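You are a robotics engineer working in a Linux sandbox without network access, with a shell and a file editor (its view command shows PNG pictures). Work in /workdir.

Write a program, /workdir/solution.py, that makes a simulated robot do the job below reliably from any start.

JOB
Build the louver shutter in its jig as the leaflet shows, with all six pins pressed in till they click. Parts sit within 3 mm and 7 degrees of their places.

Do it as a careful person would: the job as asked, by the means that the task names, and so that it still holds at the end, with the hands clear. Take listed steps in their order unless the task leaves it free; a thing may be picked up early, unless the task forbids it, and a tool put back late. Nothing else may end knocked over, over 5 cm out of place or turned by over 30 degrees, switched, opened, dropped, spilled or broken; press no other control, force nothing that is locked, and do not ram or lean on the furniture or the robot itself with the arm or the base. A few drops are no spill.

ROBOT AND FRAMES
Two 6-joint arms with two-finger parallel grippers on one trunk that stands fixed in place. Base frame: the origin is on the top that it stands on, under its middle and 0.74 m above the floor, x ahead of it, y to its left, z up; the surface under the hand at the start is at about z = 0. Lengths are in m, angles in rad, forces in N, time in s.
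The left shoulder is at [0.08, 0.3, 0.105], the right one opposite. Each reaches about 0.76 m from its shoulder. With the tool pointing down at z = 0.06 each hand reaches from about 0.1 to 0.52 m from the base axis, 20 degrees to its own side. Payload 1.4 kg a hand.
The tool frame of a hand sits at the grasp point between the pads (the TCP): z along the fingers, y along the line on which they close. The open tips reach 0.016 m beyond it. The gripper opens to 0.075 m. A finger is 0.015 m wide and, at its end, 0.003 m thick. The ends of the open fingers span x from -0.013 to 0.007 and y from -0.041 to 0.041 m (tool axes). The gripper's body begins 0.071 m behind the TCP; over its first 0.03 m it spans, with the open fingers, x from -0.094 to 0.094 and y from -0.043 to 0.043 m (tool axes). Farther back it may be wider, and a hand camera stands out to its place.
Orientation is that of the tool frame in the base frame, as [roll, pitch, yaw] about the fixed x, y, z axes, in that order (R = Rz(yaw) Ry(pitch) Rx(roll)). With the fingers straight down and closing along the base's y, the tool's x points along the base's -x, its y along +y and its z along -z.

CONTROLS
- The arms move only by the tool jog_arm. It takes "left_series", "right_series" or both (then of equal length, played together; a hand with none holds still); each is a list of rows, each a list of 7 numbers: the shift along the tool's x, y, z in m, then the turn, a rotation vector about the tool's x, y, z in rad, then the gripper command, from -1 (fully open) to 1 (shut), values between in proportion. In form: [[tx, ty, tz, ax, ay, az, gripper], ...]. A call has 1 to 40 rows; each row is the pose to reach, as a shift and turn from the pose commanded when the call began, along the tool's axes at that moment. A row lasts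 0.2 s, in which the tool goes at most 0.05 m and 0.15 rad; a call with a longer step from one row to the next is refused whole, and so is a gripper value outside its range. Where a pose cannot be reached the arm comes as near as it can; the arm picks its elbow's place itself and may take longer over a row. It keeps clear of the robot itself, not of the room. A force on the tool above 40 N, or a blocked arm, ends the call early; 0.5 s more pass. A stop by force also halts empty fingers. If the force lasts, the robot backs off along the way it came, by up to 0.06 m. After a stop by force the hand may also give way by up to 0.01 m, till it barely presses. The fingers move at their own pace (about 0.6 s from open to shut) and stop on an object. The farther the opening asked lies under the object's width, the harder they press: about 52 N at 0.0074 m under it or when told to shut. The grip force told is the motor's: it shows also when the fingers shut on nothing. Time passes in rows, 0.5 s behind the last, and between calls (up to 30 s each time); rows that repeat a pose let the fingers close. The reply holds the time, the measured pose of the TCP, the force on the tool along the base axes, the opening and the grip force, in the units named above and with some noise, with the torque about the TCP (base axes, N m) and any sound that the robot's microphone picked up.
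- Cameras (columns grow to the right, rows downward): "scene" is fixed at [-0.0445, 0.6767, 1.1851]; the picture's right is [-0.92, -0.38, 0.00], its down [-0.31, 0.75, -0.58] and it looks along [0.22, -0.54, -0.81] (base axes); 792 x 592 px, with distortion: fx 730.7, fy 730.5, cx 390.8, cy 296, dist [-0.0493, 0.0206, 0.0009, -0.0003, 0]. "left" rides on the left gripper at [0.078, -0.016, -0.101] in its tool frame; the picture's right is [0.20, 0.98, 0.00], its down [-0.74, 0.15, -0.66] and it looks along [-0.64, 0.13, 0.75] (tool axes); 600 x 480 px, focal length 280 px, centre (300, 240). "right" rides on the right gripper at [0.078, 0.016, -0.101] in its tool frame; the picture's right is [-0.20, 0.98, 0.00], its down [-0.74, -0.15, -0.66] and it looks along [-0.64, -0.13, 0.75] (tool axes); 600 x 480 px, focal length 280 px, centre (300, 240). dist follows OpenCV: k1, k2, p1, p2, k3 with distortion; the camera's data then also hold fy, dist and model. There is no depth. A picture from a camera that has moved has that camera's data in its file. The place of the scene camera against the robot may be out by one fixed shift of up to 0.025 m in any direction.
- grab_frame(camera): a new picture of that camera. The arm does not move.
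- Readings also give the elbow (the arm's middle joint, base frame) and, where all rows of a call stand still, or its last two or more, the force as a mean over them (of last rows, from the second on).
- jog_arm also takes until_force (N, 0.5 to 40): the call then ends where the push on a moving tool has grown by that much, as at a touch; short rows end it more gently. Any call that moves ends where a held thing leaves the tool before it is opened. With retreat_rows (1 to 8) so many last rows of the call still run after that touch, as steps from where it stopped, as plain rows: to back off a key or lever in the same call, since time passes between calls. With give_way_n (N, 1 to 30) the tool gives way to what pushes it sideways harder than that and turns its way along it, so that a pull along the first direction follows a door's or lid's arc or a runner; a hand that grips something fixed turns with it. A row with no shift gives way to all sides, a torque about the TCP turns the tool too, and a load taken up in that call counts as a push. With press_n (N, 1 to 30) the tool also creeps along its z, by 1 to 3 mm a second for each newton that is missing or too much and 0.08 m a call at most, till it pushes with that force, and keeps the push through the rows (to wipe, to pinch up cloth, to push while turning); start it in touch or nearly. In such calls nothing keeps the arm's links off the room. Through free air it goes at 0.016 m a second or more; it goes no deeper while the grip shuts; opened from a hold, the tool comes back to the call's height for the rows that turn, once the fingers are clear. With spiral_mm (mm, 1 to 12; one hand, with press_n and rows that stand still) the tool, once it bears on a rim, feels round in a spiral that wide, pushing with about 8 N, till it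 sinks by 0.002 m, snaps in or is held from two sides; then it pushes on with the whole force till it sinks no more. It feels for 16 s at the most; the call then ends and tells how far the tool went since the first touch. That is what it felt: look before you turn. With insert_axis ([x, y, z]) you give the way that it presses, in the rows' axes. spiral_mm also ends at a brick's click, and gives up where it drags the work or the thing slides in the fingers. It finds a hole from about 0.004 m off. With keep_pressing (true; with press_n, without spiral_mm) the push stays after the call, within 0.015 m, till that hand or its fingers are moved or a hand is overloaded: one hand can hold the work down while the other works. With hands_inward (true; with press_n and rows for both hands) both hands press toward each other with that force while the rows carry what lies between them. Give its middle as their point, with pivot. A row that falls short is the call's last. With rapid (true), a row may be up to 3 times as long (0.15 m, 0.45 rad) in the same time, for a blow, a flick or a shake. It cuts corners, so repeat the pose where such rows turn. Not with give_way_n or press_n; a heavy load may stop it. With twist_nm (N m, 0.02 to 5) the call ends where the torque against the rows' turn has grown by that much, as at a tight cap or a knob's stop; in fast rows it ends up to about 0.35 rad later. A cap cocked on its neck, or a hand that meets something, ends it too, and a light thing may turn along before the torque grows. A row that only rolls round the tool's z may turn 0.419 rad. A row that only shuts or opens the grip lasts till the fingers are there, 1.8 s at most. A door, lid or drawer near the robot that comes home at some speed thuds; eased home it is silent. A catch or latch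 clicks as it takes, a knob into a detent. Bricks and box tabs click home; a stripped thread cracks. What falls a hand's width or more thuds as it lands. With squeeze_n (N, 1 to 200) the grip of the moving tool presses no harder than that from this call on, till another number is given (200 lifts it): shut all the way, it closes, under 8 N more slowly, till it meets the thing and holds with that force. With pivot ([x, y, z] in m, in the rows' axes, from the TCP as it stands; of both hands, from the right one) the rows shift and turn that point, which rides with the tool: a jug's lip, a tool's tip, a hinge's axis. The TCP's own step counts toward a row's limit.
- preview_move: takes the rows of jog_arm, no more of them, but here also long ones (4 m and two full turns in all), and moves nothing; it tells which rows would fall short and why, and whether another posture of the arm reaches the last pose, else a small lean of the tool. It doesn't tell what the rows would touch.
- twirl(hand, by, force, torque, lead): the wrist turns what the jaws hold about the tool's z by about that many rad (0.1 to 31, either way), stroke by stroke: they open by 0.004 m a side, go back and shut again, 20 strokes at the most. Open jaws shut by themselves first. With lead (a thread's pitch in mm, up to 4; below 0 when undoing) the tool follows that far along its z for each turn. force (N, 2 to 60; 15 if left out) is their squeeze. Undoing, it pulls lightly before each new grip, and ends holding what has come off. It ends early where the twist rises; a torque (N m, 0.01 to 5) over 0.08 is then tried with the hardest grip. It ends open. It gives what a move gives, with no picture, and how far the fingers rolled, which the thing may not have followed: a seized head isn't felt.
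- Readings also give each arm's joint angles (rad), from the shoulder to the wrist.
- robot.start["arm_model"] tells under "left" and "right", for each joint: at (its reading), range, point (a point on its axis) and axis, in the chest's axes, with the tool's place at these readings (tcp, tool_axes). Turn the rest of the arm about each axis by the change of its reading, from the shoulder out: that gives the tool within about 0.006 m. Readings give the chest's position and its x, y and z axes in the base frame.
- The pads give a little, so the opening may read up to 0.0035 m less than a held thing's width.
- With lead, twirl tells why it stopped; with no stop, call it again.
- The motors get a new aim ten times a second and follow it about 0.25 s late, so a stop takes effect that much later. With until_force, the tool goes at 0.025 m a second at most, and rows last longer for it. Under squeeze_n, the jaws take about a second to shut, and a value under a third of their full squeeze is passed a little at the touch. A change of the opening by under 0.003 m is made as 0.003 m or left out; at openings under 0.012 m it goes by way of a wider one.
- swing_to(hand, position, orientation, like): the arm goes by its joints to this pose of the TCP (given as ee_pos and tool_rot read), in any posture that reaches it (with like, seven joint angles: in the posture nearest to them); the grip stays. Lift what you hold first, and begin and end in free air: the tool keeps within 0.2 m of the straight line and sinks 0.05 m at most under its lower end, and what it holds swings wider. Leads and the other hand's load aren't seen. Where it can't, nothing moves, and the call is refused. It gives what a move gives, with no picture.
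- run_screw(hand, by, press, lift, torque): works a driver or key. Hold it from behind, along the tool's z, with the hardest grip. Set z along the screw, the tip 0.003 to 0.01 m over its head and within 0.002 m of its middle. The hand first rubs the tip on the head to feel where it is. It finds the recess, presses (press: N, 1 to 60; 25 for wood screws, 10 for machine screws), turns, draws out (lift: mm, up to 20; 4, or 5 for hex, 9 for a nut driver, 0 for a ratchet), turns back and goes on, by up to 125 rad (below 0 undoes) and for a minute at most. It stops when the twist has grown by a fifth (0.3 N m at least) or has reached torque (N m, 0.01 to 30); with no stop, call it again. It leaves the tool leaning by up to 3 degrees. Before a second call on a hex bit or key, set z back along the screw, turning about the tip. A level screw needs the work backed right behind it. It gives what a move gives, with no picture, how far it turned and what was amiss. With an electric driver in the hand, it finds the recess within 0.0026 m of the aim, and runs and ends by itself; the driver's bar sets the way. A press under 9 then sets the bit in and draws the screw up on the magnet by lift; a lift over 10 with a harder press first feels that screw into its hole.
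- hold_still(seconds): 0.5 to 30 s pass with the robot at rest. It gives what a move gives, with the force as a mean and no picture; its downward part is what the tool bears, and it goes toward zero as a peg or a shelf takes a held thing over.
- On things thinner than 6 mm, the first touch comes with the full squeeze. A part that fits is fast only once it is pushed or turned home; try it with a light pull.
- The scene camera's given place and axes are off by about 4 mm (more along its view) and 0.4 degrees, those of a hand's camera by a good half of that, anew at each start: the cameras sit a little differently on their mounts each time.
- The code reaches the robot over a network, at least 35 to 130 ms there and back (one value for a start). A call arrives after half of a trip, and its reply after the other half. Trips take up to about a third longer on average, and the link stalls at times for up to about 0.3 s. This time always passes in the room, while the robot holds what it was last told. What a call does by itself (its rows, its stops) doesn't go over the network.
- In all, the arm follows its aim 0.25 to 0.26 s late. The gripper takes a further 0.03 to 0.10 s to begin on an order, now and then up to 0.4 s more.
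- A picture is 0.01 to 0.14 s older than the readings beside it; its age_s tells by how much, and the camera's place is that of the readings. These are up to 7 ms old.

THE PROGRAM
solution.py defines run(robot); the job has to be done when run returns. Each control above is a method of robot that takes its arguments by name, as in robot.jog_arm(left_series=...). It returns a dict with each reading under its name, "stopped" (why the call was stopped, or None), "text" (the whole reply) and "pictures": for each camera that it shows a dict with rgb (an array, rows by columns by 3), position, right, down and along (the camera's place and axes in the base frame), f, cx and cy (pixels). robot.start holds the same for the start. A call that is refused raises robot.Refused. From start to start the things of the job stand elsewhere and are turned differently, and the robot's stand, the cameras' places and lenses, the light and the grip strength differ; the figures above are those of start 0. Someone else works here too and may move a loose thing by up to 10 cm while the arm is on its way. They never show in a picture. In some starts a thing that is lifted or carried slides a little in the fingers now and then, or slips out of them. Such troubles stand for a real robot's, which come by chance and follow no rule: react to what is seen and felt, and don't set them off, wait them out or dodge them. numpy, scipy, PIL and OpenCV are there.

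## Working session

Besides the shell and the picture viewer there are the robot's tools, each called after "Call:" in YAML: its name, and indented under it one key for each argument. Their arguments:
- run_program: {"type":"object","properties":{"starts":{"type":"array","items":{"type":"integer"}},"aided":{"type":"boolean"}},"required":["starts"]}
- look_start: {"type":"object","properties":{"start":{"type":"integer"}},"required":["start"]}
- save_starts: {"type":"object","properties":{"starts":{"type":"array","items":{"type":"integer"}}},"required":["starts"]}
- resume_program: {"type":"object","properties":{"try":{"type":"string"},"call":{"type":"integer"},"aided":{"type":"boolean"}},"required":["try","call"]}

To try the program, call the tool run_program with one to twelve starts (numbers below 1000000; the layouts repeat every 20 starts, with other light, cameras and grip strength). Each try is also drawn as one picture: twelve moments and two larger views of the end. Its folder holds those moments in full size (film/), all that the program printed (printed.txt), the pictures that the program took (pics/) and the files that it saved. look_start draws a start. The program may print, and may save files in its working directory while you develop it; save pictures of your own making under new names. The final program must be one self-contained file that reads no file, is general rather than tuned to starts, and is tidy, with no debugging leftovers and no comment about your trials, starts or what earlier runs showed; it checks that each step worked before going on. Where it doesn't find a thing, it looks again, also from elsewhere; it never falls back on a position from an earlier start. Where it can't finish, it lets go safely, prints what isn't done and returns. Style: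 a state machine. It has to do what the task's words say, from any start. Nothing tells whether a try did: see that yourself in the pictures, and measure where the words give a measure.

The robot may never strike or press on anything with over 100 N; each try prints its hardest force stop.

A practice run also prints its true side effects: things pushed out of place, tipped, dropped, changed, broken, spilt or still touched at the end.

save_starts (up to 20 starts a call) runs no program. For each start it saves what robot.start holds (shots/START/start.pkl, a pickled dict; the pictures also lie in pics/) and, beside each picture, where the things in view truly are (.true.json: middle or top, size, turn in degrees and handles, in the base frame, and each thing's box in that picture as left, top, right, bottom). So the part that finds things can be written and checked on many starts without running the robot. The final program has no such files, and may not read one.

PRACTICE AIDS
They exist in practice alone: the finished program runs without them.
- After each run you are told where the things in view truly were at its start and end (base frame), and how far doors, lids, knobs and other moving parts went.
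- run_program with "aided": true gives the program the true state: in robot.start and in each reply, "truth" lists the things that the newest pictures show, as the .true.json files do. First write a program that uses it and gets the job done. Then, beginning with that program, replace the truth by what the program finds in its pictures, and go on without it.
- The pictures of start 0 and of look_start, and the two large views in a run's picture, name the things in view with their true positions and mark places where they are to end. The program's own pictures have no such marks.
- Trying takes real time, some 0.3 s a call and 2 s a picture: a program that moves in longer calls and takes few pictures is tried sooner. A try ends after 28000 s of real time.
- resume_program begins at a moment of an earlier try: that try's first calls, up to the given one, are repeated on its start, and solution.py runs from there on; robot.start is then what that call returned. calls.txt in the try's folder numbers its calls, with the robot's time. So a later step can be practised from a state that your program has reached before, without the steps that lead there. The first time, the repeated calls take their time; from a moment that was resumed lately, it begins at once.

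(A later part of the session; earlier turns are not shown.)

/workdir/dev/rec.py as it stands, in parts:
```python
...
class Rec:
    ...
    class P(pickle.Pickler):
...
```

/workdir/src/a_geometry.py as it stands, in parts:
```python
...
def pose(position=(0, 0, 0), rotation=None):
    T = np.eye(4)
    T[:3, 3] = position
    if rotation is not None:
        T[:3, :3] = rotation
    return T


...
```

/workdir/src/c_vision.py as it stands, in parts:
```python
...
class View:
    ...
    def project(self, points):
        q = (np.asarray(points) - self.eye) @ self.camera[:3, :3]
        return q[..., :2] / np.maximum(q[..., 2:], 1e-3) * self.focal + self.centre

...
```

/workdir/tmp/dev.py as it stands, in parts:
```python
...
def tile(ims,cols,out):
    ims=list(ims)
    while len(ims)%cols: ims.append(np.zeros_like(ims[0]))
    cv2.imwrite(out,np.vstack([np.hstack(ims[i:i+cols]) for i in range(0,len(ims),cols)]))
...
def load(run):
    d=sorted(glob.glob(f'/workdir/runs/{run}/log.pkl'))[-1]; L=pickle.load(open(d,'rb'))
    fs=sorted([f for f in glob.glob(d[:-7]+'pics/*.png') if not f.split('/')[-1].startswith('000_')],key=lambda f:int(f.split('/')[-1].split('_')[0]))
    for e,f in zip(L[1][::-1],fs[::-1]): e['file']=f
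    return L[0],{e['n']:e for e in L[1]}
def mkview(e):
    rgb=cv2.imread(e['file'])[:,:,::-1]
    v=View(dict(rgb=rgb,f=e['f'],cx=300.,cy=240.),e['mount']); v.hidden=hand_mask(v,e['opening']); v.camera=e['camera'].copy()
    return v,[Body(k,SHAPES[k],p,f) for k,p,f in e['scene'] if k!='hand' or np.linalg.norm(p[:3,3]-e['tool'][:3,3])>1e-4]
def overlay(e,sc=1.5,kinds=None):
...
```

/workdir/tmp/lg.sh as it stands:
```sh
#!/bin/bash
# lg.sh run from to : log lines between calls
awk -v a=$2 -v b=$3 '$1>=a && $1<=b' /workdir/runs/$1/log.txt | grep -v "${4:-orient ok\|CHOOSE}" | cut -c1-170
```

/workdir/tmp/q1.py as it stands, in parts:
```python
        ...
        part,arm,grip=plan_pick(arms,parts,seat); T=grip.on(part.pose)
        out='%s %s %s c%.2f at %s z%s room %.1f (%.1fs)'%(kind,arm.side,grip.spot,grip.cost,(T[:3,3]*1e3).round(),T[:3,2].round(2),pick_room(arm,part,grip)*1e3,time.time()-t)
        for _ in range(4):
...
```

View /workdir/tmp/a.png

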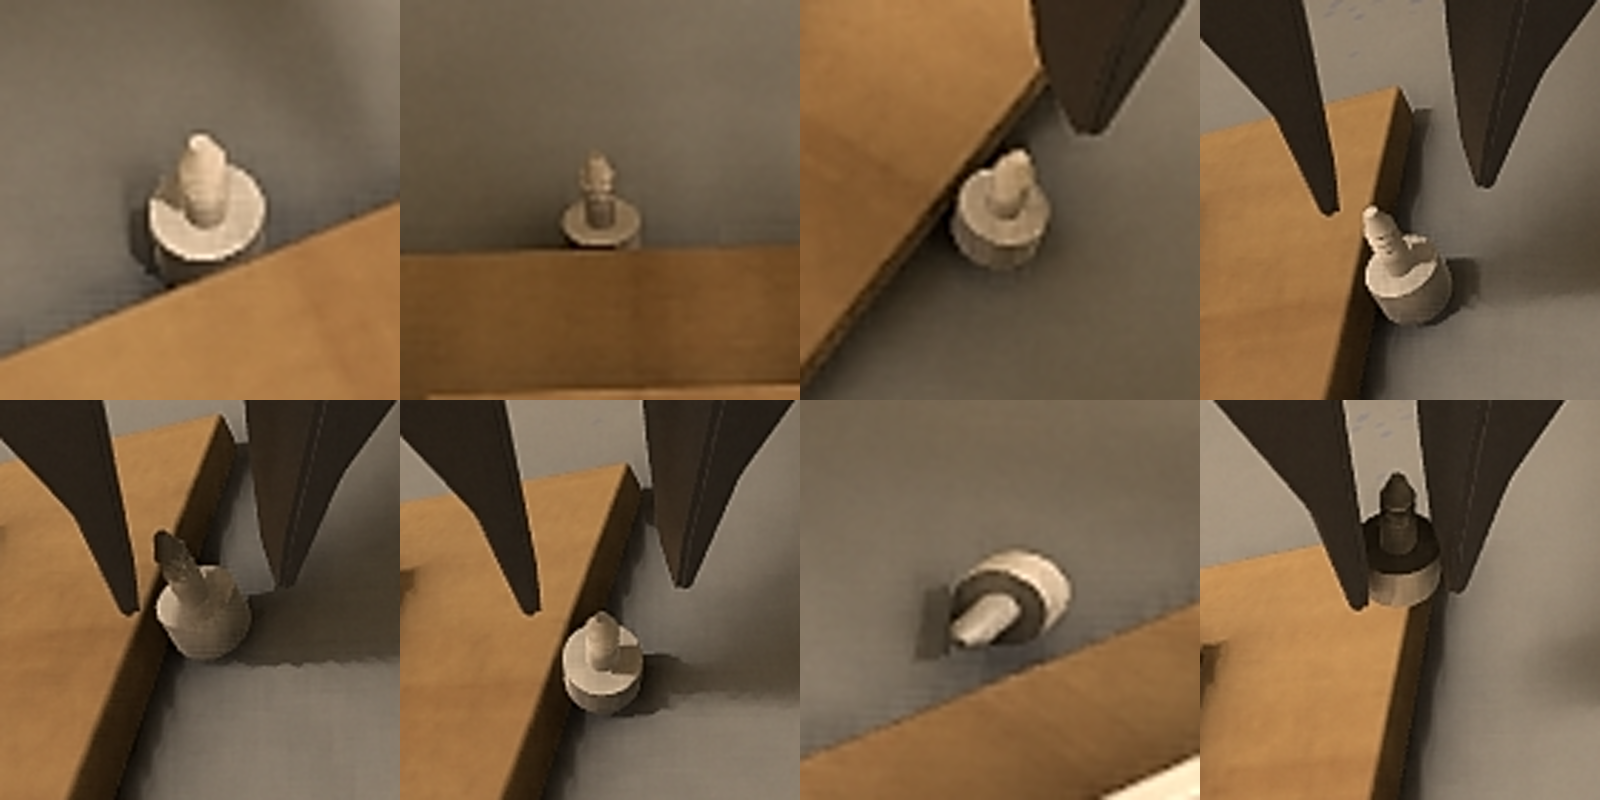

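```bash
cd /workdir/tmp; python - <<'EOF'
import json,glob
for s in range(20):
    pins={}
    for f in glob.glob(f'/workdir/shots/{s}/pics/*.true.json'):
        d=json.load(open(f)); d=d if isinstance(d,list) else d['things']
        for x in d:
            if 'pin' in x['name'] and 'block' not in x['name']: pins[tuple(x['centre'])]=x
            if 'frame' in x['name']: y0=x['centre'][1]
    print(s,y0,' '.join('(%d,%d,%d t%s)'%(1e3*(c[0]-.284),1e3*(c[1]-y0),1e3*c[2],x.get('tilt')) for c,x in sorted(pins.items())))
EOF
```

```text
Traceback (most recent call last):
  File "<stdin>", line 9, in <module>
NameError: name 'y0' is not defined
```

```bash
cd /workdir/tmp; python - <<'EOF'
import json,glob
for s in range(20):
    pins={}
    y0={0:-.055,8:-.055,12:-.055,16:-.055,17:-.055,7:-.005,6:.095}.get(s,.045)
    for f in glob.glob(f'/workdir/shots/{s}/pics/*.true.json'):
        d=json.load(open(f)); d=d if isinstance(d,list) else d['things']
        for x in d:
            if 'pin' in x['name'] and 'block' not in x['name']: pins[tuple(x['centre'])]=x
    print(s,y0,' '.join('(%d,%d,%d t%s)'%(1e3*(c[0]-.284),1e3*(c[1]-y0),1e3*c[2],x.get('tilt')) for c,x in sorted(pins.items())))
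EOF
```

```text
0 -0.055 (-55,-481,7 t90) (14,-225,20 t90) (84,-219,20 t90)
1 0.045 (35,-481,7 t90) (213,-229,20 t90) (232,-423,20 t90)
2 0.045 (9,-214,19 t90) (108,-324,19 t90) (187,-406,19 t90)
3 0.045 (-88,-210,20 t90) (225,-409,20 t90) (234,-437,20 t90)
4 0.045 (-55,-440,20 t90) (57,-469,7 t90) (164,-232,19 t90)
5 0.045 (27,-468,7 t90) (104,-438,20 t90) (220,-305,19 t90)
6 0.095 (74,-443,19 t90) (137,-490,7 t90) (227,-411,19 t90)
7 -0.005 (111,-237,20 t90) (166,-442,20 t90) (254,-318,8 t90)
8 -0.055 (117,-411,20 t90) (124,-464,7 t90) (152,-211,20 t90)
9 0.045 (102,-275,20 t90) (158,-441,20 t90) (191,-228,20 t90)
10 0.045 (1,-455,7 t90) (105,-272,20 t90) (111,-414,20 t90)
11 0.045 (120,-419,19 t90) (163,-234,19 t90) (225,-257,20 t90)
12 -0.055 (58,-447,20 t90) (159,-231,20 t90) (219,-246,20 t90)
13 0.045 (-92,-215,19 t90) (-22,-443,19 t90) (110,-400,20 t90)
14 0.045 (154,-419,20 t90) (220,-265,20 t90) (266,-434,13 t141)
15 0.045 (-15,-216,20 t90) (73,-470,7 t90) (212,-242,20 t90)
16 -0.055 (63,-445,20 t90) (161,-440,20 t90) (255,-327,7 t90)
17 -0.055 (179,-423,20 t90) (182,-207,20 t90) (238,-411,20 t90)
18 0.045 (222,-400,20 t90) (234,-340,20 t90) (257,-289,13 t141)
19 0.045 (100,-282,20 t90) (156,-469,7 t90) (221,-289,20 t90)
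```

```bash
cd /workdir; tmp/lg.sh 022_start1 157 168; tmp/lg.sh 022_start1 461 472;  for s in 5 ; do echo == $s; tmp/lg.sh 022_start$s 70 900 "orient ok\| miss \|CHOOSE\|ROUTE\|JUDGE\|CHECK\|SEARCH\|held ok\|strip at\|FIT" | cut -c1-110; done
```

```text
157 CHECK t=323 cpu=29 pin 1 
157 FETCH t=323 cpu=29 pin 2 
157   plan right shank 0.22 [-32.1 -465.4 7.3] [0.14 0.04 -0.99]
160       pin at [-32.2 -464.9 7.4] ok 59 0.97 53 / 59 0.97 53 [-0.0 0.4 0.1 -0.1 0.7 0.1]
161    r settle<pick_up<pick_up<fetch miss [0.5 0.6 1.2 -0.1 0.0 -0.1] F [0.6 -0.2 0.0] 0.0145
162    r settle<pick_up<pick_up<fetch miss [-0.2 0.4 0.6 -0.1 0.2 -0.1] F [-1.0 -0.2 -0.7] 0.0145
163       pin at [-32.2 -465.0 7.5] ok 63 0.98 59 / 65 1.00 60 [-0.1 -0.1 0.1 -0.5 1.5 -1.1]
164    r pick_up<pick_up<fetch miss [-2.7 2.0 6.4 0.3 0.3 -0.2] F [0.4 0.7 22.9] 0.0145
167 RECOVER t=345 cpu=29 pin 2 the fingers do not have the pin as planned
461 FETCH t=1010 cpu=87 pin 6 
461   plan right head 1.67 [184.0 -457.7 7.5] [0.20 0.42 -0.89]
463       pin at [183.7 -457.2 7.5] ok 43 0.84 25 / 45 0.88 35 [-0.2 0.4 0.0 -0.1 0.3 7.4]
464    r settle<pick_up<pick_up<fetch miss [-0.3 -0.6 1.4 -0.6 -0.0 -0.2] F [2.4 -1.9 1.7] 0.0232
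465    r settle<pick_up<pick_up<fetch miss [-0.1 -0.8 0.4 -0.5 -0.3 -0.1] F [-2.7 2.1 -0.7] 0.0232
466    r settle<pick_up<pick_up<fetch miss [-0.5 -0.5 -0.4 -0.1 -0.1 0.0] F [-1.3 0.4 -2.3] 0.0232
467       pin at [183.7 -457.0 7.5] ok 44 0.83 26 / 47 0.89 36 [-0.1 0.2 -0.1 -0.1 0.3 2.2]
468    r pick_up<pick_up<fetch miss [-0.8 0.2 2.8 0.0 0.1 -0.5] F [-5.6 2.7 2.1] 0.0232
471 RECOVER t=1035 cpu=87 pin 6 the fingers do not have the pin as planned
== 5
71   FOUND pin [182.5 -438.3 19.5] [105 -34 108] doubt 0.0
71   FOUND pin [28.7 -394.1 19.5] [-124 -6 -125] doubt 1.9
71   FOUND pin [25.1 -467.5 7.7] [-2 -92 -2] doubt 0.0
75   FOUND pin [93.2 -225.8 19.5] [2 -90 2] doubt 0.0
77   FOUND pin [177.0 -434.1 29.3] [106 -35 107] doubt 2.0
79   FOUND pin [18.4 -462.3 21.6] [0 -90 0] doubt 0.6
79 FETCH t=163 cpu=13 pin 1 
79   plan right shank 0.22 [93.2 -225.8 19.5] [0.18 0.01 -0.98]
81       pin at [93.6 -225.5 19.5] ok 52 0.93 43 / 52 0.93 43 [0.5 0.3 0.0 -0.2 1.9 -0.2]
83       pin at [93.7 -225.5 19.6] ok 58 0.94 43 / 59 0.95 45 [0.0 0.0 0.0 -0.1 -0.1 -0.7]
87 HAND_OVER t=179 cpu=14 pin 1 
87   plan end 0.09 [26.2 -90.3 100.6] [0.68 -0.46 -0.57]
91       pin at [26.1 -92.0 99.3] ok 41 0.95 33 / 42 0.98 37 [1.7 0.3 -0.0 0.0 -0.2 0.0]
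96       pin at [24.4 -88.5 99.0] ok 43 0.80 16 / 45 0.85 31 [2.7 0.7 -2.7 0.4 -0.4 -0.1]
109    TEXT ['heard: snap']
112 FETCH t=241 cpu=15 pin 2 
112   plan right shank -0.00 [18.4 -462.3 21.6] [0.00 -0.00 -1.00]
115       pin at [18.4 -462.3 21.6] FAILED 29 0.51 -2 / 29 0.51 -2 [0.0 0.0 0.0 0.0 0.0 0.0]
115       pin at [18.4 -462.3 21.6] FAILED 28 0.49 -3 [0.0 0.0 0.0 0.0 0.0 0.0]
115 RECOVER t=246 cpu=15 pin 2 a pin is not where it was
120   FOUND pin [20.1 -468.1 21.6] [-3 -90 -3] doubt 1.8
126 FETCH t=264 cpu=18 pin 2 
126   plan right shank -0.00 [25.1 -467.5 7.7] [0.03 -0.00 -1.00]
128       pin at [25.1 -467.6 7.7] ok 18 0.90 17 / 18 0.90 17 [0.0 -0.2 0.0 0.0 0.4 -1.6]
130       pin at [25.2 -467.5 7.7] ok 26 0.93 21 / 29 1.00 27 [0.0 0.1 0.0 0.1 1.0 1.4]
134 HAND_OVER t=279 cpu=19 pin 2 
134   plan end 0.09 [0.8 -73.0 101.7] [0.73 -0.45 -0.51]
138       pin at [0.3 -72.6 101.0] ok 40 0.95 30 / 43 0.91 39 [2.0 -1.6 -0.9 -0.2 -0.0 0.0]
140       pin at [0.7 -71.2 101.1] ok 45 0.85 37 / 47 0.87 38 [1.3 -0.1 -0.3 -0.1 -0.1 0.0]
154    TEXT ['heard: snap']
157 FETCH t=340 cpu=20 pin 3 
157   plan right head 0.09 [182.5 -438.3 19.5] [0.16 -0.12 -0.98]
160       pin at [181.6 -438.1 19.5] ok 19 1.00 19 / 15 1.00 15 [-0.9 0.2 -0.0 0.2 0.4 3.2]
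163       pin at [181.8 -438.2 19.5] ok 16 0.89 12 / 20 0.87 17 [0.2 -0.1 0.0 0.8 1.2 -0.3]
167 HAND_OVER t=361 cpu=21 pin 3 
167   plan shank 0.45 [14.9 41.3 190.2] [0.00 -0.97 -0.23]
169    r hand_over<hand_over orient FAILED 0 0.00 [0.0 0.0 0.0 0.0 0.0 0.0]
169    r hand_over<hand_over orient FAILED 0 0.00 [0.0 0.0 0.0 0.0 0.0 0.0]
171       pin at [15.1 44.8 193.1] ok 42 0.82 18 / 53 0.80 31 [4.7 -1.9 -5.9 -0.7 0.2 -1.5]
175       pin at [15.0 45.1 193.3] ok 51 0.84 33 / 49 0.80 33 [0.1 0.1 -0.3 0.0 -0.0 0.0]
179 RECOVER t=395 cpu=22 pin 3 the fingers do not have the pin as planned
182 HAND_OVER t=402 cpu=22 pin 3 
182   plan shank 0.45 [35.3 -18.0 231.9] [-0.12 -0.94 -0.31]
184    r hand_over<hand_over orient FAILED 0 0.00 [0.0 0.0 0.0 0.0 0.0 0.0]
184    r hand_over<hand_over orient FAILED 0 0.00 [0.0 0.0 0.0 0.0 0.0 0.0]
186       pin at [35.4 -15.0 236.7] ok 44 0.79 15 / 50 0.81 28 [2.7 1.3 -3.6 -0.5 -0.2 -1.1]
191       pin at [35.4 -14.9 237.3] ok 45 0.74 23 / 45 0.74 25 [0.5 -0.2 -0.2 0.0 0.1 0.0]
197 HAND_OVER t=439 cpu=23 pin 3 
197   plan end 0.82 [2.4 -13.5 99.9] [0.75 0.47 -0.46]
201       pin at [3.5 -16.6 100.3] ok 42 0.81 30 / 49 0.89 39 [1.3 1.1 0.3 0.1 -0.3 -0.1]
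204       pin at [4.2 -17.9 99.5] ok 51 0.82 29 / 54 0.87 37 [1.7 -0.1 0.3 0.3 -0.1 -0.2]
218    TEXT ['heard: snap']
221 FETCH t=498 cpu=24 pin 4 
221   plan right head 0.00 [200.8 -224.9 19.6] [0.02 -0.06 -1.00]
223       pin at [200.9 -225.1 19.6] ok 58 0.97 54 / 58 0.97 55 [0.1 -0.3 0.1 -0.9 -0.3 3.0]
226       pin at [201.0 -225.1 19.8] ok 64 0.98 57 / 65 0.98 59 [0.1 -0.0 0.2 1.2 0.5 -0.1]
230 HAND_OVER t=518 cpu=25 pin 4 
230   plan shank 0.09 [-47.8 -34.0 101.7] [0.40 -0.38 -0.83]
234       pin at [-47.0 -34.7 101.1] ok 32 0.86 12 / 33 0.87 21 [-0.2 -1.3 0.5 -0.1 0.2 0.5]
236       pin at [-46.2 -36.2 98.5] ok 29 0.71 13 / 36 0.90 26 [-0.6 0.1 3.1 -0.2 0.4 1.3]
242 HAND_OVER t=552 cpu=25 pin 4 
242   plan end 0.09 [-44.1 -8.8 115.4] [0.61 0.55 -0.58]
247       pin at [-44.1 -6.9 115.6] ok 32 0.84 19 / 30 0.79 18 [1.0 0.5 0.1 0.1 -0.0 -0.0]
249       pin at [-43.3 -7.9 115.8] ok 36 0.84 21 / 42 0.82 23 [1.2 0.3 -0.1 0.1 -0.0 -0.0]
265    TEXT ['heard: snap']
268 FETCH t=627 cpu=27 pin 5 
268   plan right shank 0.22 [101.0 -437.8 19.6] [0.17 0.03 -0.98]
270       pin at [101.4 -438.1 19.7] ok 52 0.90 41 / 49 0.86 40 [0.4 -0.3 0.1 -0.3 1.9 -5.3]
273       pin at [101.5 -438.1 19.8] ok 56 0.90 43 / 57 0.92 45 [0.1 -0.1 0.1 -0.3 0.0 -0.7]
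277 HAND_OVER t=645 cpu=27 pin 5 
277   plan end 0.09 [-44.5 -127.2 104.2] [0.39 -0.66 -0.64]
281       pin at [-44.9 -128.2 102.2] ok 41 0.93 32 / 40 0.91 34 [2.2 -0.5 0.2 0.0 0.1 -0.0]
283       pin at [-44.8 -127.1 102.2] ok 42 0.81 26 / 45 0.83 32 [0.7 0.4 -0.7 -0.1 -0.0 0.0]
296    TEXT ['heard: snap']
299 FETCH t=699 cpu=28 pin 6 
299   plan right shank -0.00 [20.1 -468.1 21.6] [0.00 -0.00 -1.00]
302       pin at [20.1 -468.1 21.6] FAILED 2 0.03 -52 / 14 0.22 -34 [0.0 0.0 0.0 0.0 0.0 0.0]
302       pin at [20.1 -468.1 21.6] FAILED 14 0.21 -41 [0.0 0.0 0.0 0.0 0.0 0.0]
302 RECOVER t=706 cpu=29 pin 6 a pin is not where it was
311   FOUND pin [-53.4 -358.3 31.9] [-65 -72 -64] doubt 1.1
313 FETCH t=728 cpu=32 pin 6 
313   plan right head 0.09 [-53.4 -358.3 31.9] [-0.02 0.16 -0.99]
315       pin at [-55.5 -358.1 32.0] ok 26 0.70 13 / 30 0.79 18 [-2.1 0.2 0.1 1.2 -0.1 -4.5]
317       pin at [-56.1 -358.7 31.9] ok 31 0.84 16 / 29 0.72 17 [-0.6 -0.6 -0.1 0.1 -0.2 0.1]
321 RECOVER t=750 cpu=33 pin 6 the fingers do not have the pin as planned
323 FETCH t=752 cpu=33 pin 6 
323   plan right head 0.17 [177.0 -434.1 29.3] [0.28 -0.20 -0.94]
325       pin at [177.0 -434.1 29.3] FAILED 7 0.13 -44 / 11 0.20 -31 [0.0 0.0 0.0 0.0 0.0 0.0]
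325       pin at [177.0 -434.1 29.3] FAILED 11 0.20 -31 [0.0 0.0 0.0 0.0 0.0 0.0]
325 RECOVER t=759 cpu=33 pin 6 a pin is not where it was
336   FOUND pin [54.8 -421.0 32.0] [71 -69 70] doubt 1.9
336 FETCH t=778 cpu=36 pin 6 
336   plan right head 0.09 [54.8 -421.0 32.0] [0.01 -0.16 -0.99]
338       pin at [54.8 -421.0 32.0] FAILED 20 0.50 -7 / 16 0.42 -9 [0.0 0.0 0.0 0.0 0.0 0.0]
338       pin at [54.8 -421.0 32.0] FAILED 17 0.44 -13 [0.0 0.0 0.0 0.0 0.0 0.0]
338 RECOVER t=785 cpu=36 pin 6 a pin is not where it was
343   FOUND pin [51.9 -420.3 31.9] [72 -69 71] doubt 2.0
349 FETCH t=807 cpu=40 pin 6 
349   plan right head 0.09 [-56.1 -358.7 31.9] [-0.00 0.19 -0.98]
351       pin at [-56.1 -358.7 32.0] ok 29 0.78 15 / 31 0.79 16 [0.0 0.1 0.1 0.8 0.0 -0.5]
353       pin at [-56.1 -358.7 32.0] FAILED 20 0.54 -1 / 23 0.62 2 [0.0 0.0 0.0 0.0 0.0 0.0]
353       pin at [-56.1 -358.7 32.0] FAILED 21 0.53 1 [0.0 0.0 0.0 0.0 0.0 0.0]
354 RECOVER t=820 cpu=40 pin 6 a pin is not where it was
364 FETCH t=840 cpu=45 pin 6 
364   plan right head 0.17 [51.9 -420.3 31.9] [0.15 0.36 -0.92]
365    TEXT ['the right forearm leant on something, up to 9 N']
366       pin at [51.9 -420.3 31.9] FAILED 19 0.49 -3 / 19 0.49 -1 [0.0 0.0 0.0 0.0 0.0 0.0]
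366       pin at [51.9 -420.3 31.9] FAILED 19 0.49 -1 [0.0 0.0 0.0 0.0 0.0 0.0]
366 RECOVER t=846 cpu=45 pin 6 a pin is not where it was
367    TEXT ['the right forearm leant on something, up to 11 N']
368    TEXT ['the right forearm leant on something, up to 11 N']
369    TEXT ['the right forearm leant on something, up to 10 N']
377 RECOVER t=872 cpu=49 pin 6 no hand gets at a pin
379 FETCH t=876 cpu=50 pin 6 
379   plan right shank 1.01 [28.7 -394.1 19.5] [0.20 -0.15 -0.97]
381       pin at [28.7 -394.1 19.5] FAILED 21 0.49 -9 / 25 0.56 -2 [0.0 0.0 0.0 0.0 0.0 0.0]
381       pin at [28.7 -394.1 19.5] FAILED 27 0.60 -3 [0.0 0.0 0.0 0.0 0.0 0.0]
381 RECOVER t=880 cpu=50 pin 6 a pin is not where it was
388   FOUND pin [-53.4 -317.1 32.0] [-67 -72 -66] doubt 0.8
392   FOUND pin [55.6 -276.5 31.8] [-65 -71 -66] doubt 1.1
392 FETCH t=899 cpu=54 pin 6 
392   plan right head 0.17 [55.6 -276.5 31.8] [-0.03 0.35 -0.94]
394       pin at [54.3 -278.2 31.7] ok 22 0.67 6 / 16 0.44 -3 [-1.3 -1.7 -0.1 0.8 0.0 -2.2]
396       pin at [54.3 -278.2 31.7] FAILED 17 0.52 -4 / 24 0.69 6 [0.0 0.0 0.0 0.0 0.0 0.0]
396       pin at [54.3 -278.2 31.7] FAILED 23 0.66 6 [0.0 0.0 0.0 0.0 0.0 0.0]
397 RECOVER t=910 cpu=54 pin 6 a pin is not where it was
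407 FETCH t=930 cpu=58 pin 6 
407   plan right head 0.09 [-53.4 -317.1 32.0] [-0.01 0.16 -0.99]
409       pin at [-55.5 -317.7 32.1] ok 29 0.76 15 / 32 0.82 18 [-2.2 -0.6 0.1 0.8 0.1 -3.7]
412       pin at [-55.5 -317.7 32.1] FAILED 21 0.55 -2 / 26 0.63 6 [0.0 0.0 0.0 0.0 0.0 0.0]
412       pin at [-55.5 -317.7 32.1] FAILED 26 0.62 7 [0.0 0.0 0.0 0.0 0.0 0.0]
413 RECOVER t=943 cpu=59 pin 6 a pin is not where it was
423 RECOVER t=958 cpu=63 pin 6 no hand gets at a pin
423 GIVE_UP t=958 cpu=63 pin 6 
423 FINISH t=958 cpu=63 pin 6 
```

```bash
cd /workdir; grep -h "TEXT" runs/022_*/log.txt | grep -v "heard: snap" | cut -d' ' -f2- | sed 's/[0-9]\+/N/g' | sort | uniq -c | sort -rn | cut -c1-220; for s in 6 9 0 7; do echo == $s; grep "FOUND\|RECOVER\|  plan right\|  plan left\|snap\|PUT_DOWN" runs/022_start$s/log.txt | cut -c1-100 | awk '$1>50' | head -48; done
```

```text
    140    TEXT ['head pan, tilt: [N.N, N.N]']
      4    TEXT ['the right forearm leant on something, up to N N']
      3    TEXT ['stopped in row N (left hand): the held thing left the tool; the commanded pose is now the measured one']
      1    TEXT ['stopped in row N (right hand): the held thing left the tool; the commanded pose is now the measured one']
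      1    TEXT ['head pan, tilt: [N.N, N.N]', 'stopped in row N (left hand): the held thing left the tool; the commanded pose is now the measured one']
== 6
64   FOUND pin [71.0 -456.8 7.3] [99 -43 100] doubt 0.0
64   FOUND pin [-31.2 -436.1 19.4] [58 -75 58] doubt 1.0
64   FOUND pin [72.6 -445.2 19.6] [50 -80 50] doubt 0.0
66   FOUND pin [227.1 -413.1 19.5] [64 -73 64] doubt 1.0
66   FOUND pin [137.9 -488.7 7.2] [-87 -54 -88] doubt 0.6
68   FOUND pin [-37.1 -434.3 33.6] [47 -80 48] doubt 0.6
74   FOUND pin [74.9 -441.4 29.4] [50 -77 51] doubt 1.9
78   FOUND pin [250.8 -356.0 7.6] [-91 -53 -90] doubt 1.5
78   plan right shank 0.22 [137.9 -488.7 7.2] [-0.07 -0.13 -0.99]
106    TEXT ['heard: snap']
109   plan right shank -0.00 [227.1 -413.1 19.5] [0.00 0.00 -1.00]
140    TEXT ['heard: snap']
143   plan right head 0.30 [72.6 -445.2 19.6] [0.00 0.01 -1.00]
190    TEXT ['heard: snap']
193   plan right head 0.00 [-37.1 -434.3 33.6] [-0.00 -0.01 -1.00]
195 RECOVER t=466 cpu=20 pin 4 a pin is not where it was
202   FOUND pin [26.6 -433.7 19.5] [46 -81 46] doubt 1.1
202   FOUND pin [-33.6 -434.8 33.6] [47 -80 47] doubt 1.9
206   plan right head 0.09 [26.6 -433.7 19.5] [0.09 0.15 -0.98]
209 RECOVER t=503 cpu=24 pin 4 a pin is not where it was
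214   FOUND pin [28.4 -437.9 19.5] [-20 -87 -20] doubt 0.5
214   FOUND pin [47.0 -275.6 31.8] [-126 -3 -126] doubt 1.3
216   FOUND pin [51.7 -420.1 31.8] [66 -71 66] doubt 2.0
216   FOUND pin [-54.2 -277.9 31.9] [-67 -70 -67] doubt 1.4
216   FOUND pin [24.7 -438.0 33.8] [-20 -88 -20] doubt 1.9
220   plan right shank 0.30 [28.4 -437.9 19.5] [0.05 0.16 -0.98]
252    TEXT ['heard: snap']
255   plan right shank -0.00 [24.7 -438.0 33.8] [-0.01 0.01 -1.00]
258 RECOVER t=623 cpu=31 pin 5 a pin is not where it was
267   FOUND pin [51.9 -393.2 31.8] [-74 -66 -74] doubt 1.8
269   plan right head 0.09 [-54.2 -277.9 31.9] [-0.01 0.18 -0.98]
277 RECOVER t=660 cpu=36 pin 5 the fingers do not have the pin as planned
279   plan right shank 0.69 [74.9 -441.4 29.4] [0.19 0.43 -0.88]
281 RECOVER t=667 cpu=38 pin 5 a pin is not where it was
286   FOUND pin [54.4 -319.1 31.7] [-76 -65 -76] doubt 1.7
292   plan right head 0.09 [54.4 -319.1 31.7] [0.03 0.17 -0.99]
301 RECOVER t=708 cpu=44 pin 5 the fingers do not have the pin as planned
303   plan right head 0.00 [51.7 -420.1 31.8] [-0.00 -0.00 -1.00]
306 RECOVER t=723 cpu=47 pin 5 a pin is not where it was
311   FOUND pin [-23.6 -436.9 33.7] [47 -81 47] doubt 1.5
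313   FOUND pin [7.6 -393.3 19.6] [-114 -24 -114] doubt 2.0
317   plan right head 0.26 [51.9 -393.2 31.8] [0.05 0.50 -0.87]
319 RECOVER t=757 cpu=54 pin 5 a pin is not where it was
326   FOUND pin [10.9 -273.3 19.5] [-33 -85 -34] doubt 1.9
330   plan right head 0.17 [-55.9 -278.4 31.9] [-0.01 0.35 -0.93]
338 RECOVER t=804 cpu=62 pin 5 the fingers do not have the pin as planned
340   plan right head 0.17 [53.1 -318.4 32.2] [-0.01 0.35 -0.94]
345 RECOVER t=818 cpu=66 pin 5 a pin is not where it was
== 9
67   FOUND pin [99.8 -273.2 19.5] [-48 -78 -50] doubt 0.0
67   FOUND pin [189.6 -231.3 19.4] [73 -64 76] doubt 0.7
69   FOUND pin [-12.8 -439.2 19.4] [-60 -73 -62] doubt 0.0
69   FOUND pin [-55.5 -465.4 7.4] [116 -21 117] doubt 1.1
69   FOUND pin [157.5 -443.9 19.6] [92 -53 90] doubt 0.0
79   FOUND pin [146.7 -440.8 29.1] [91 -52 91] doubt 0.8
81   FOUND pin [272.4 -277.9 7.4] [10 -88 10] doubt 1.4
81   plan right shank -0.00 [-12.8 -439.2 19.4] [-0.00 0.03 -1.00]
108    TEXT ['heard: snap']
111   plan right shank -0.00 [189.6 -231.3 19.4] [0.00 -0.04 -1.00]
140    TEXT ['heard: snap']
143   plan right head 0.00 [99.8 -273.2 19.5] [-0.02 0.03 -1.00]
153 PUT_DOWN t=344 cpu=18 pin 3 
158 RECOVER t=358 cpu=18 pin 3 the part has to be taken anew
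161   plan right head 0.09 [119.8 -220.9 20.3] [0.17 0.05 -0.99]
181 RECOVER t=406 cpu=20 pin 3 the fingers do not have the pin as planned
229    TEXT ['heard: snap']
231   plan right head 0.47 [146.7 -440.8 29.1] [0.18 -0.29 -0.94]
233 RECOVER t=539 cpu=22 pin 4 a pin is not where it was
240   FOUND pin [154.9 -450.0 29.6] [-49 -81 -49] doubt 0.8
244   plan right head 0.09 [-55.5 -465.4 7.4] [-0.15 0.06 -0.99]
280 RECOVER t=654 cpu=29 pin 4 the picture does not show both the frame and the pin in the hand
285 RECOVER t=658 cpu=29 pin 4 the picture does not show both the frame and the pin in the hand
290 RECOVER t=663 cpu=29 pin 4 the picture does not show both the frame and the pin in the hand
292 PUT_DOWN t=665 cpu=29 pin 4 
297 RECOVER t=677 cpu=29 pin 4 the part has to be taken anew
299   plan left end 0.37 [160.4 7.1 30.9] [0.30 -0.18 -0.94]
302 RECOVER t=689 cpu=30 pin 4 a pin is not where it was
306   FOUND pin [145.2 58.2 19.4] [71 -67 73] doubt 1.5
314   plan left shank 0.17 [145.2 58.2 19.4] [0.02 -0.36 -0.93]
347    TEXT ['heard: snap']
350   plan right shank 0.69 [272.4 -277.9 7.4] [0.47 0.11 -0.88]
360 PUT_DOWN t=827 cpu=34 pin 5 
365 RECOVER t=839 cpu=34 pin 5 the part has to be taken anew
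368   plan right shank 0.22 [181.4 -200.0 20.6] [0.16 0.07 -0.98]
395    TEXT ['heard: snap']
398   plan right shank -0.00 [154.9 -450.0 29.6] [0.31 0.15 -0.94]
401 RECOVER t=917 cpu=36 pin 6 a pin is not where it was
404   plan right head 0.35 [157.5 -443.9 19.6] [0.31 -0.54 -0.78]
413 PUT_DOWN t=938 cpu=37 pin 6 
418 RECOVER t=952 cpu=37 pin 6 the part has to be taken anew
420   plan right head 0.09 [133.3 -237.0 36.3] [0.17 0.07 -0.98]
422 RECOVER t=957 cpu=37 pin 6 a pin is not where it was
426   FOUND pin [146.8 -233.6 19.5] [-96 -47 -96] doubt 1.1
428   FOUND pin [56.1 -279.0 32.0] [-66 -72 -65] doubt 1.1
432   plan right head 0.09 [56.1 -279.0 32.0] [-0.01 0.17 -0.99]
440 RECOVER t=995 cpu=41 pin 6 the fingers do not have the pin as planned
442   plan right head 0.17 [55.0 -277.9 32.1] [-0.03 0.34 -0.94]
== 0
63   plan right sides 0.72 [211.0 0.0 27.4] [0.00 0.39 -0.92]
84   FOUND pin [166.3 -417.3 19.6] [-108 -34 -107] doubt 0.0
84   FOUND pin [-59.0 -479.5 7.5] [-18 -90 -17] doubt 1.1
86   FOUND pin [192.6 -472.8 7.4] [-113 -25 -114] doubt 0.0
86   FOUND pin [224.0 -367.7 19.3] [120 -14 120] doubt 0.0
90   FOUND pin [12.5 -222.4 19.4] [-10 -88 -9] doubt 0.0
90   FOUND pin [86.1 -218.4 19.6] [121 -14 119] doubt 0.8
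92   FOUND pin [216.3 -367.8 29.2] [120 -14 122] doubt 1.3
98   plan right shank 0.22 [12.5 -222.4 19.4] [0.13 -0.04 -0.99]
128    TEXT ['heard: snap']
131   plan right shank 0.17 [166.3 -417.3 19.6] [0.27 0.18 -0.95]
162    TEXT ['heard: snap']
165   plan right head 0.17 [192.6 -472.8 7.4] [0.31 0.15 -0.94]
207    TEXT ['heard: snap']
210   plan right head 0.17 [224.0 -367.7 19.3] [0.33 -0.08 -0.94]
256    TEXT ['heard: snap']
259   plan right shank -0.00 [-59.0 -479.5 7.5] [0.02 -0.01 -1.00]
290    TEXT ['heard: snap']
293   plan right head 0.17 [216.3 -367.8 29.2] [0.35 -0.07 -0.93]
296 RECOVER t=699 cpu=34 pin 6 a pin is not where it was
307   FOUND pin [53.6 -196.3 32.9] [-125 -5 -125] doubt 1.9
307   plan right head 0.00 [86.1 -218.4 19.6] [-0.02 0.00 -1.00]
324 RECOVER t=758 cpu=38 pin 6 the left camera does not show the pin in the other hand
360    TEXT ['heard: snap']
== 7
65   FOUND pin [109.7 -234.1 19.3] [-67 -68 -70] doubt 0.0
65   FOUND pin [125.4 -418.6 19.6] [33 -86 33] doubt 1.0
67   FOUND pin [167.3 -446.4 7.4] [3 -90 3] doubt 1.9
67   FOUND pin [56.7 -417.4 31.6] [70 -68 70] doubt 1.5
69   FOUND pin [8.8 -433.5 19.4] [18 -87 18] doubt 0.0
71   FOUND pin [254.6 -315.5 7.6] [-91 -53 -90] doubt 0.8
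71   FOUND pin [162.0 -441.5 19.5] [13 -89 13] doubt 0.0
73   FOUND pin [0.0 -422.2 33.7] [90 -53 91] doubt 1.7
75   FOUND pin [236.9 -351.4 19.4] [10 -87 11] doubt 0.0
79   FOUND pin [248.7 -313.6 21.8] [-91 -51 -92] doubt 0.3
79   plan right shank 0.45 [236.9 -351.4 19.4] [0.29 0.07 -0.95]
108    TEXT ['heard: snap']
111   plan right shank 0.45 [162.0 -441.5 19.5] [0.33 0.10 -0.94]
140    TEXT ['heard: snap']
143   plan right head 0.00 [109.7 -234.1 19.3] [-0.00 0.04 -1.00]
173 RECOVER t=390 cpu=20 pin 3 the right camera does not show the pin in the other hand
191 RECOVER t=438 cpu=21 pin 3 the picture does not show both the frame and the pin in the hand
196 RECOVER t=442 cpu=21 pin 3 the picture does not show both the frame and the pin in the hand
198 PUT_DOWN t=444 cpu=21 pin 3 
203 RECOVER t=458 cpu=22 pin 3 the part has to be taken anew
206   plan right end 0.09 [179.9 -513.8 18.5] [0.15 -0.08 -0.98]
208 RECOVER t=463 cpu=22 pin 3 a pin is not where it was
213   FOUND pin [221.2 -489.7 7.3] [31 -85 31] doubt 0.0
213   plan right head 0.17 [248.7 -313.6 21.8] [0.18 0.30 -0.94]
215 RECOVER t=474 cpu=22 pin 3 a pin is not where it was
220   FOUND pin [276.4 -385.0 7.5] [-90 -54 -89] doubt 0.0
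220   plan right head 0.35 [276.4 -385.0 7.5] [0.29 0.56 -0.77]
229 PUT_DOWN t=500 cpu=24 pin 3 
234 RECOVER t=513 cpu=24 pin 3 the part has to be taken anew
236   plan right head 0.09 [214.6 -239.5 36.7] [0.17 0.03 -0.98]
238 RECOVER t=518 cpu=24 pin 3 a pin is not where it was
242   FOUND pin [214.8 -237.9 19.6] [-125 -6 -124] doubt 1.9
248   plan right shank 0.45 [221.2 -489.7 7.3] [0.24 0.21 -0.95]
279    TEXT ['heard: snap']
282   plan right head 0.17 [125.4 -418.6 19.6] [0.26 0.23 -0.94]
285 RECOVER t=630 cpu=29 pin 4 a pin is not where it was
291   FOUND pin [125.0 -423.8 19.4] [-41 -81 -42] doubt 0.5
291   plan right shank -0.00 [125.0 -423.8 19.4] [-0.02 0.02 -1.00]
300 RECOVER t=665 cpu=30 pin 4 the fingers do not have the pin as planned
303   plan right head 0.00 [56.7 -417.4 31.6] [-0.01 -0.02 -1.00]
305 RECOVER t=672 cpu=31 pin 4 a pin is not where it was
308   plan right shank 0.69 [125.4 -424.4 19.6] [0.26 -0.36 -0.90]
356    TEXT ['heard: snap']
358   plan right head 0.26 [214.8 -237.9 19.6] [0.49 0.05 -0.87]
402    TEXT ['heard: snap']
405   plan right head 0.09 [0.0 -422.2 33.7] [-0.08 0.14 -0.99]
407 RECOVER t=934 cpu=39 pin 6 a pin is not where it was
409   plan right head 0.17 [8.8 -433.5 19.4] [0.29 0.12 -0.95]
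```

```bash
cd /workdir; tmp/lg.sh 022_start9 244 290 "orient ok\|CHOOSE\|settle"; tmp/lg.sh 022_start7 143 197 "orient ok\|CHOOSE\|settle"; tmp/lg.sh 022_start0 307 324 "orient ok\|CHOOSE\|settle"
```

```text
244 FETCH t=559 cpu=26 pin 4 
244   plan right head 0.09 [-55.5 -465.4 7.4] [-0.15 0.06 -0.99]
246       pin at [-56.0 -465.5 7.3] ok 60 0.98 52 / 60 0.98 52 [-0.5 -0.1 -0.1 0.3 1.2 -0.7]
248       pin at [-55.8 -465.5 7.3] ok 57 0.85 40 / 57 0.85 40 [0.2 0.0 -0.0 0.6 2.1 0.0]
249    r pick_up<pick_up<fetch miss [0.0 -0.3 -0.0 0.2 -0.3 -0.1] F [-0.7 0.1 -0.3] 0.0234
252       pin held ok 53 0.83 30 / 52 0.83 32 [-0.5 -0.0 0.7 0.0 0.3 -0.0]
252 ROUTE t=575 cpu=26 pin 4 
252 HAND_OVER t=575 cpu=27 pin 4 
252   plan shank 0.09 [-100.3 43.1 100.2] [0.67 -0.34 -0.66]
254       pin held ok 56 0.88 41 / 55 0.85 43 [0.0 -0.1 -0.4 -0.0 0.2 0.0]
256       pin at [-97.5 40.7 101.0] ok 26 0.72 15 / 27 0.75 15 [-0.2 0.1 0.3 -0.0 0.1 0.3]
258       pin at [-98.4 40.7 100.5] ok 39 0.93 25 / 41 0.98 30 [-0.8 -0.6 -0.2 -0.1 0.1 0.4]
259    l hand_over<hand_over miss [0.5 0.8 0.9 -0.2 -0.2 0.1] F [-1.2 0.5 0.4] 0.0147
263 ROUTE t=604 cpu=27 pin 4 
264 HAND_OVER t=609 cpu=28 pin 4 
264   plan end 0.37 [-7.6 -40.5 119.2] [0.73 0.39 -0.56]
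266       pin held ok 38 0.72 11 / 49 0.98 43 [0.0 -0.0 3.4 0.0 9.8 0.0]
268       pin at [-9.4 -42.2 117.7] ok 40 0.85 26 / 47 0.90 31 [0.8 -0.9 -1.1 0.2 -0.1 -0.1]
271       pin at [-8.7 -43.2 118.2] ok 42 0.75 13 / 45 0.78 19 [1.3 0.4 -0.1 0.1 -0.1 -0.0]
272    r hand_over<hand_over miss [0.4 -0.5 0.5 -0.1 -0.3 -0.1] F [-0.1 2.1 -0.8] 0.0234
276 ROUTE t=643 cpu=28 pin 4 
277 FIT t=647 cpu=29 pin 4 
279       pin held FAILED 22 0.45 -7 / 22 0.39 -21 [0.0 0.0 0.0 0.0 0.0 0.0]
279       pin held FAILED 14 0.33 -15 [0.0 0.0 0.0 -0.0 -0.0 -0.0]
280 RECOVER t=654 cpu=29 pin 4 the picture does not show both the frame and the pin in the hand
282 ROUTE t=656 cpu=29 pin 4 
282 FIT t=656 cpu=29 pin 4 
284       pin held FAILED 19 0.37 -16 / 26 0.55 -3 [0.0 0.0 0.0 -0.0 0.0 -0.0]
284       pin held FAILED 25 0.54 -2 [0.0 0.0 0.0 0.0 -0.0 -0.0]
285 RECOVER t=658 cpu=29 pin 4 the picture does not show both the frame and the pin in the hand
287 ROUTE t=660 cpu=29 pin 4 
287 FIT t=660 cpu=29 pin 4 
289       pin held FAILED 24 0.49 -5 / 22 0.46 -5 [0.0 0.0 0.0 0.0 -0.0 0.0]
289       pin held FAILED 24 0.56 -0 [0.0 0.0 0.0 -0.0 -0.0 0.0]
290 RECOVER t=663 cpu=29 pin 4 the picture does not show both the frame and the pin in the hand
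143 CHECK t=310 cpu=18 pin 2 
143 FETCH t=310 cpu=18 pin 3 
143   plan right head 0.00 [109.7 -234.1 19.3] [-0.00 0.04 -1.00]
146       pin at [109.5 -234.5 19.4] ok 52 0.90 41 / 52 0.90 41 [-0.2 -0.4 0.0 -1.8 0.0 -1.1]
148       pin at [109.5 -234.6 19.5] ok 60 0.94 52 / 62 0.97 55 [-0.0 -0.0 0.1 -1.0 0.0 -0.0]
149    r pick_up<pick_up<fetch miss [-1.1 0.6 -0.6 0.0 0.3 0.1] F [0.9 0.4 -0.6] 0.0234
152       pin held ok 49 0.80 34 / 49 0.80 34 [0.1 -0.0 -0.0 -0.0 0.9 -0.0]
152 ROUTE t=330 cpu=18 pin 3 
152 HAND_OVER t=330 cpu=19 pin 3 
152   plan shank 0.09 [-74.8 52.0 85.0] [0.62 -0.36 -0.70]
154       pin held ok 48 0.80 33 / 48 0.79 33 [-0.1 0.0 0.0 0.0 0.1 0.0]
156       pin at [-72.9 50.9 84.0] ok 26 0.81 15 / 26 0.81 16 [-0.6 1.1 0.1 -0.0 0.1 0.2]
158       pin at [-73.5 50.8 84.0] ok 34 0.89 28 / 33 0.89 26 [-0.5 -0.2 -0.4 -0.0 0.0 0.2]
159    l hand_over<hand_over miss [-0.3 0.6 -0.6 0.1 0.1 0.1] F [0.9 1.4 -0.5] 0.0144
163 ROUTE t=357 cpu=19 pin 3 
164 HAND_OVER t=362 cpu=19 pin 3 
164   plan end 0.37 [-54.4 -54.2 116.0] [0.54 0.59 -0.60]
167       pin held ok 42 0.76 22 / 52 0.96 49 [1.4 -0.1 -0.3 0.0 7.8 -0.0]
169       pin at [-55.1 -55.6 114.8] ok 34 0.79 15 / 35 0.69 13 [1.5 1.0 -0.4 0.1 -0.1 -0.0]
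172       pin at [-55.1 -55.6 114.8] FAILED 32 0.56 0 / 40 0.68 16 [0.0 0.0 0.0 0.0 0.0 0.0]
173 RECOVER t=390 cpu=20 pin 3 the right camera does not show the pin in the other hand
175 ROUTE t=392 cpu=20 pin 3 
176 HAND_OVER t=401 cpu=20 pin 3 
176   plan end 0.37 [-34.5 -65.2 101.7] [0.66 0.46 -0.59]
178       pin held ok 52 0.98 48 / 51 1.00 49 [-0.1 -0.0 0.1 0.0 0.1 -0.0]
180       pin at [-34.7 -66.6 103.9] ok 40 0.93 26 / 38 0.88 29 [-0.9 1.2 -1.0 0.2 -0.0 -0.1]
182       pin at [-34.4 -67.2 103.8] ok 34 0.71 18 / 33 0.70 17 [0.6 0.4 -0.0 0.1 -0.0 -0.0]
183    r hand_over<hand_over miss [0.6 -1.4 -0.6 -0.1 -0.1 -0.3] F [-0.8 -1.5 0.2] 0.0236
187 ROUTE t=426 cpu=21 pin 3 
188 FIT t=430 cpu=21 pin 3 
190       pin held FAILED 19 0.46 -7 / 22 0.49 -6 [0.0 0.0 0.0 0.0 0.0 0.0]
190       pin held FAILED 28 0.54 -2 [-0.0 -0.0 0.0 0.0 0.0 0.0]
191 RECOVER t=438 cpu=21 pin 3 the picture does not show both the frame and the pin in the hand
193 ROUTE t=440 cpu=21 pin 3 
193 FIT t=440 cpu=21 pin 3 
195       pin held FAILED 19 0.46 -6 / 24 0.53 -5 [-0.0 -0.0 0.0 0.0 -0.0 0.0]
195       pin held FAILED 21 0.47 -9 [0.0 0.0 0.0 0.0 -0.0 -0.0]
196 RECOVER t=442 cpu=21 pin 3 the picture does not show both the frame and the pin in the hand
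307   FOUND pin [53.6 -196.3 32.9] [-125 -5 -125] doubt 1.9
307 FETCH t=718 cpu=37 pin 6 
307   plan right head 0.00 [86.1 -218.4 19.6] [-0.02 0.00 -1.00]
309       pin at [86.7 -218.3 19.5] ok 60 1.00 58 / 59 1.00 57 [0.6 0.1 -0.1 0.6 2.4 -1.1]
311       pin at [86.4 -218.4 19.4] ok 56 0.86 40 / 55 0.85 39 [-0.3 -0.1 -0.1 0.3 1.7 -0.7]
312    r pick_up<pick_up<fetch miss [0.5 0.1 0.8 -0.2 -0.2 0.1] F [-2.6 -0.5 -0.2] 0.0227
315       pin held ok 53 0.93 45 / 53 0.93 45 [1.5 0.1 0.2 0.0 -0.1 0.0]
315 ROUTE t=733 cpu=37 pin 6 
315 HAND_OVER t=733 cpu=38 pin 6 
315   plan shank -0.00 [-57.6 2.6 97.9] [-0.42 -0.70 -0.58]
317       pin held ok 40 0.71 10 / 44 0.77 13 [-0.1 -0.0 -0.1 0.0 0.1 -0.0]
319       pin at [-59.0 -2.4 93.9] ok 19 0.63 1 / 24 0.80 17 [-1.8 0.9 3.3 -0.0 -0.3 -2.4]
323       pin at [-59.0 -2.4 93.9] FAILED 16 0.52 0 / 12 0.41 -7 [0.0 0.0 0.0 0.0 0.0 0.0]
324 RECOVER t=758 cpu=38 pin 6 the left camera does not show the pin in the other hand
```

```bash
cd /workdir/tmp; export OMP_NUM_THREADS=1; cat > z.py <<'EOF'
from dev import *
# z.py cols run:call ... : zoom on the pin nearest to the tool, with its believed outline
ims=[]
for a in sys.argv[2:]:
    run,ns=a.split(':'); L,V=load(run if '_' in run else '022_start'+run)
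    for n in ns.split(','):
        e=V[int(n)]; v,S=mkview(e); P=min([b for b in S if b.kind=='pin'],key=lambda b:np.linalg.norm(b.pose[:3,3]-e['tool'][:3,3]))
        c=np.clip(v.size-1-v.project(P.pose[:3,3]),60,v.size-60); sc=3; im=overlay(e,sc,['pin']); x,y=(int(t*sc) for t in c); im=im[y-180:y+180,x-180:x+180].copy()
        cv2.putText(im,'%s %s %s'%(run[-2:],e['tag'][:10],n),(5,18),0,0.6,(0,255,255),2); ims.append(im)
tile(ims,int(sys.argv[1]),'a.png')
EOF
rm a.png; python z.py 5 9:258,266,268,271,279 7:158,167,172,182,190 0:317,319,323 1:163,266
```

```text
(no output)
```

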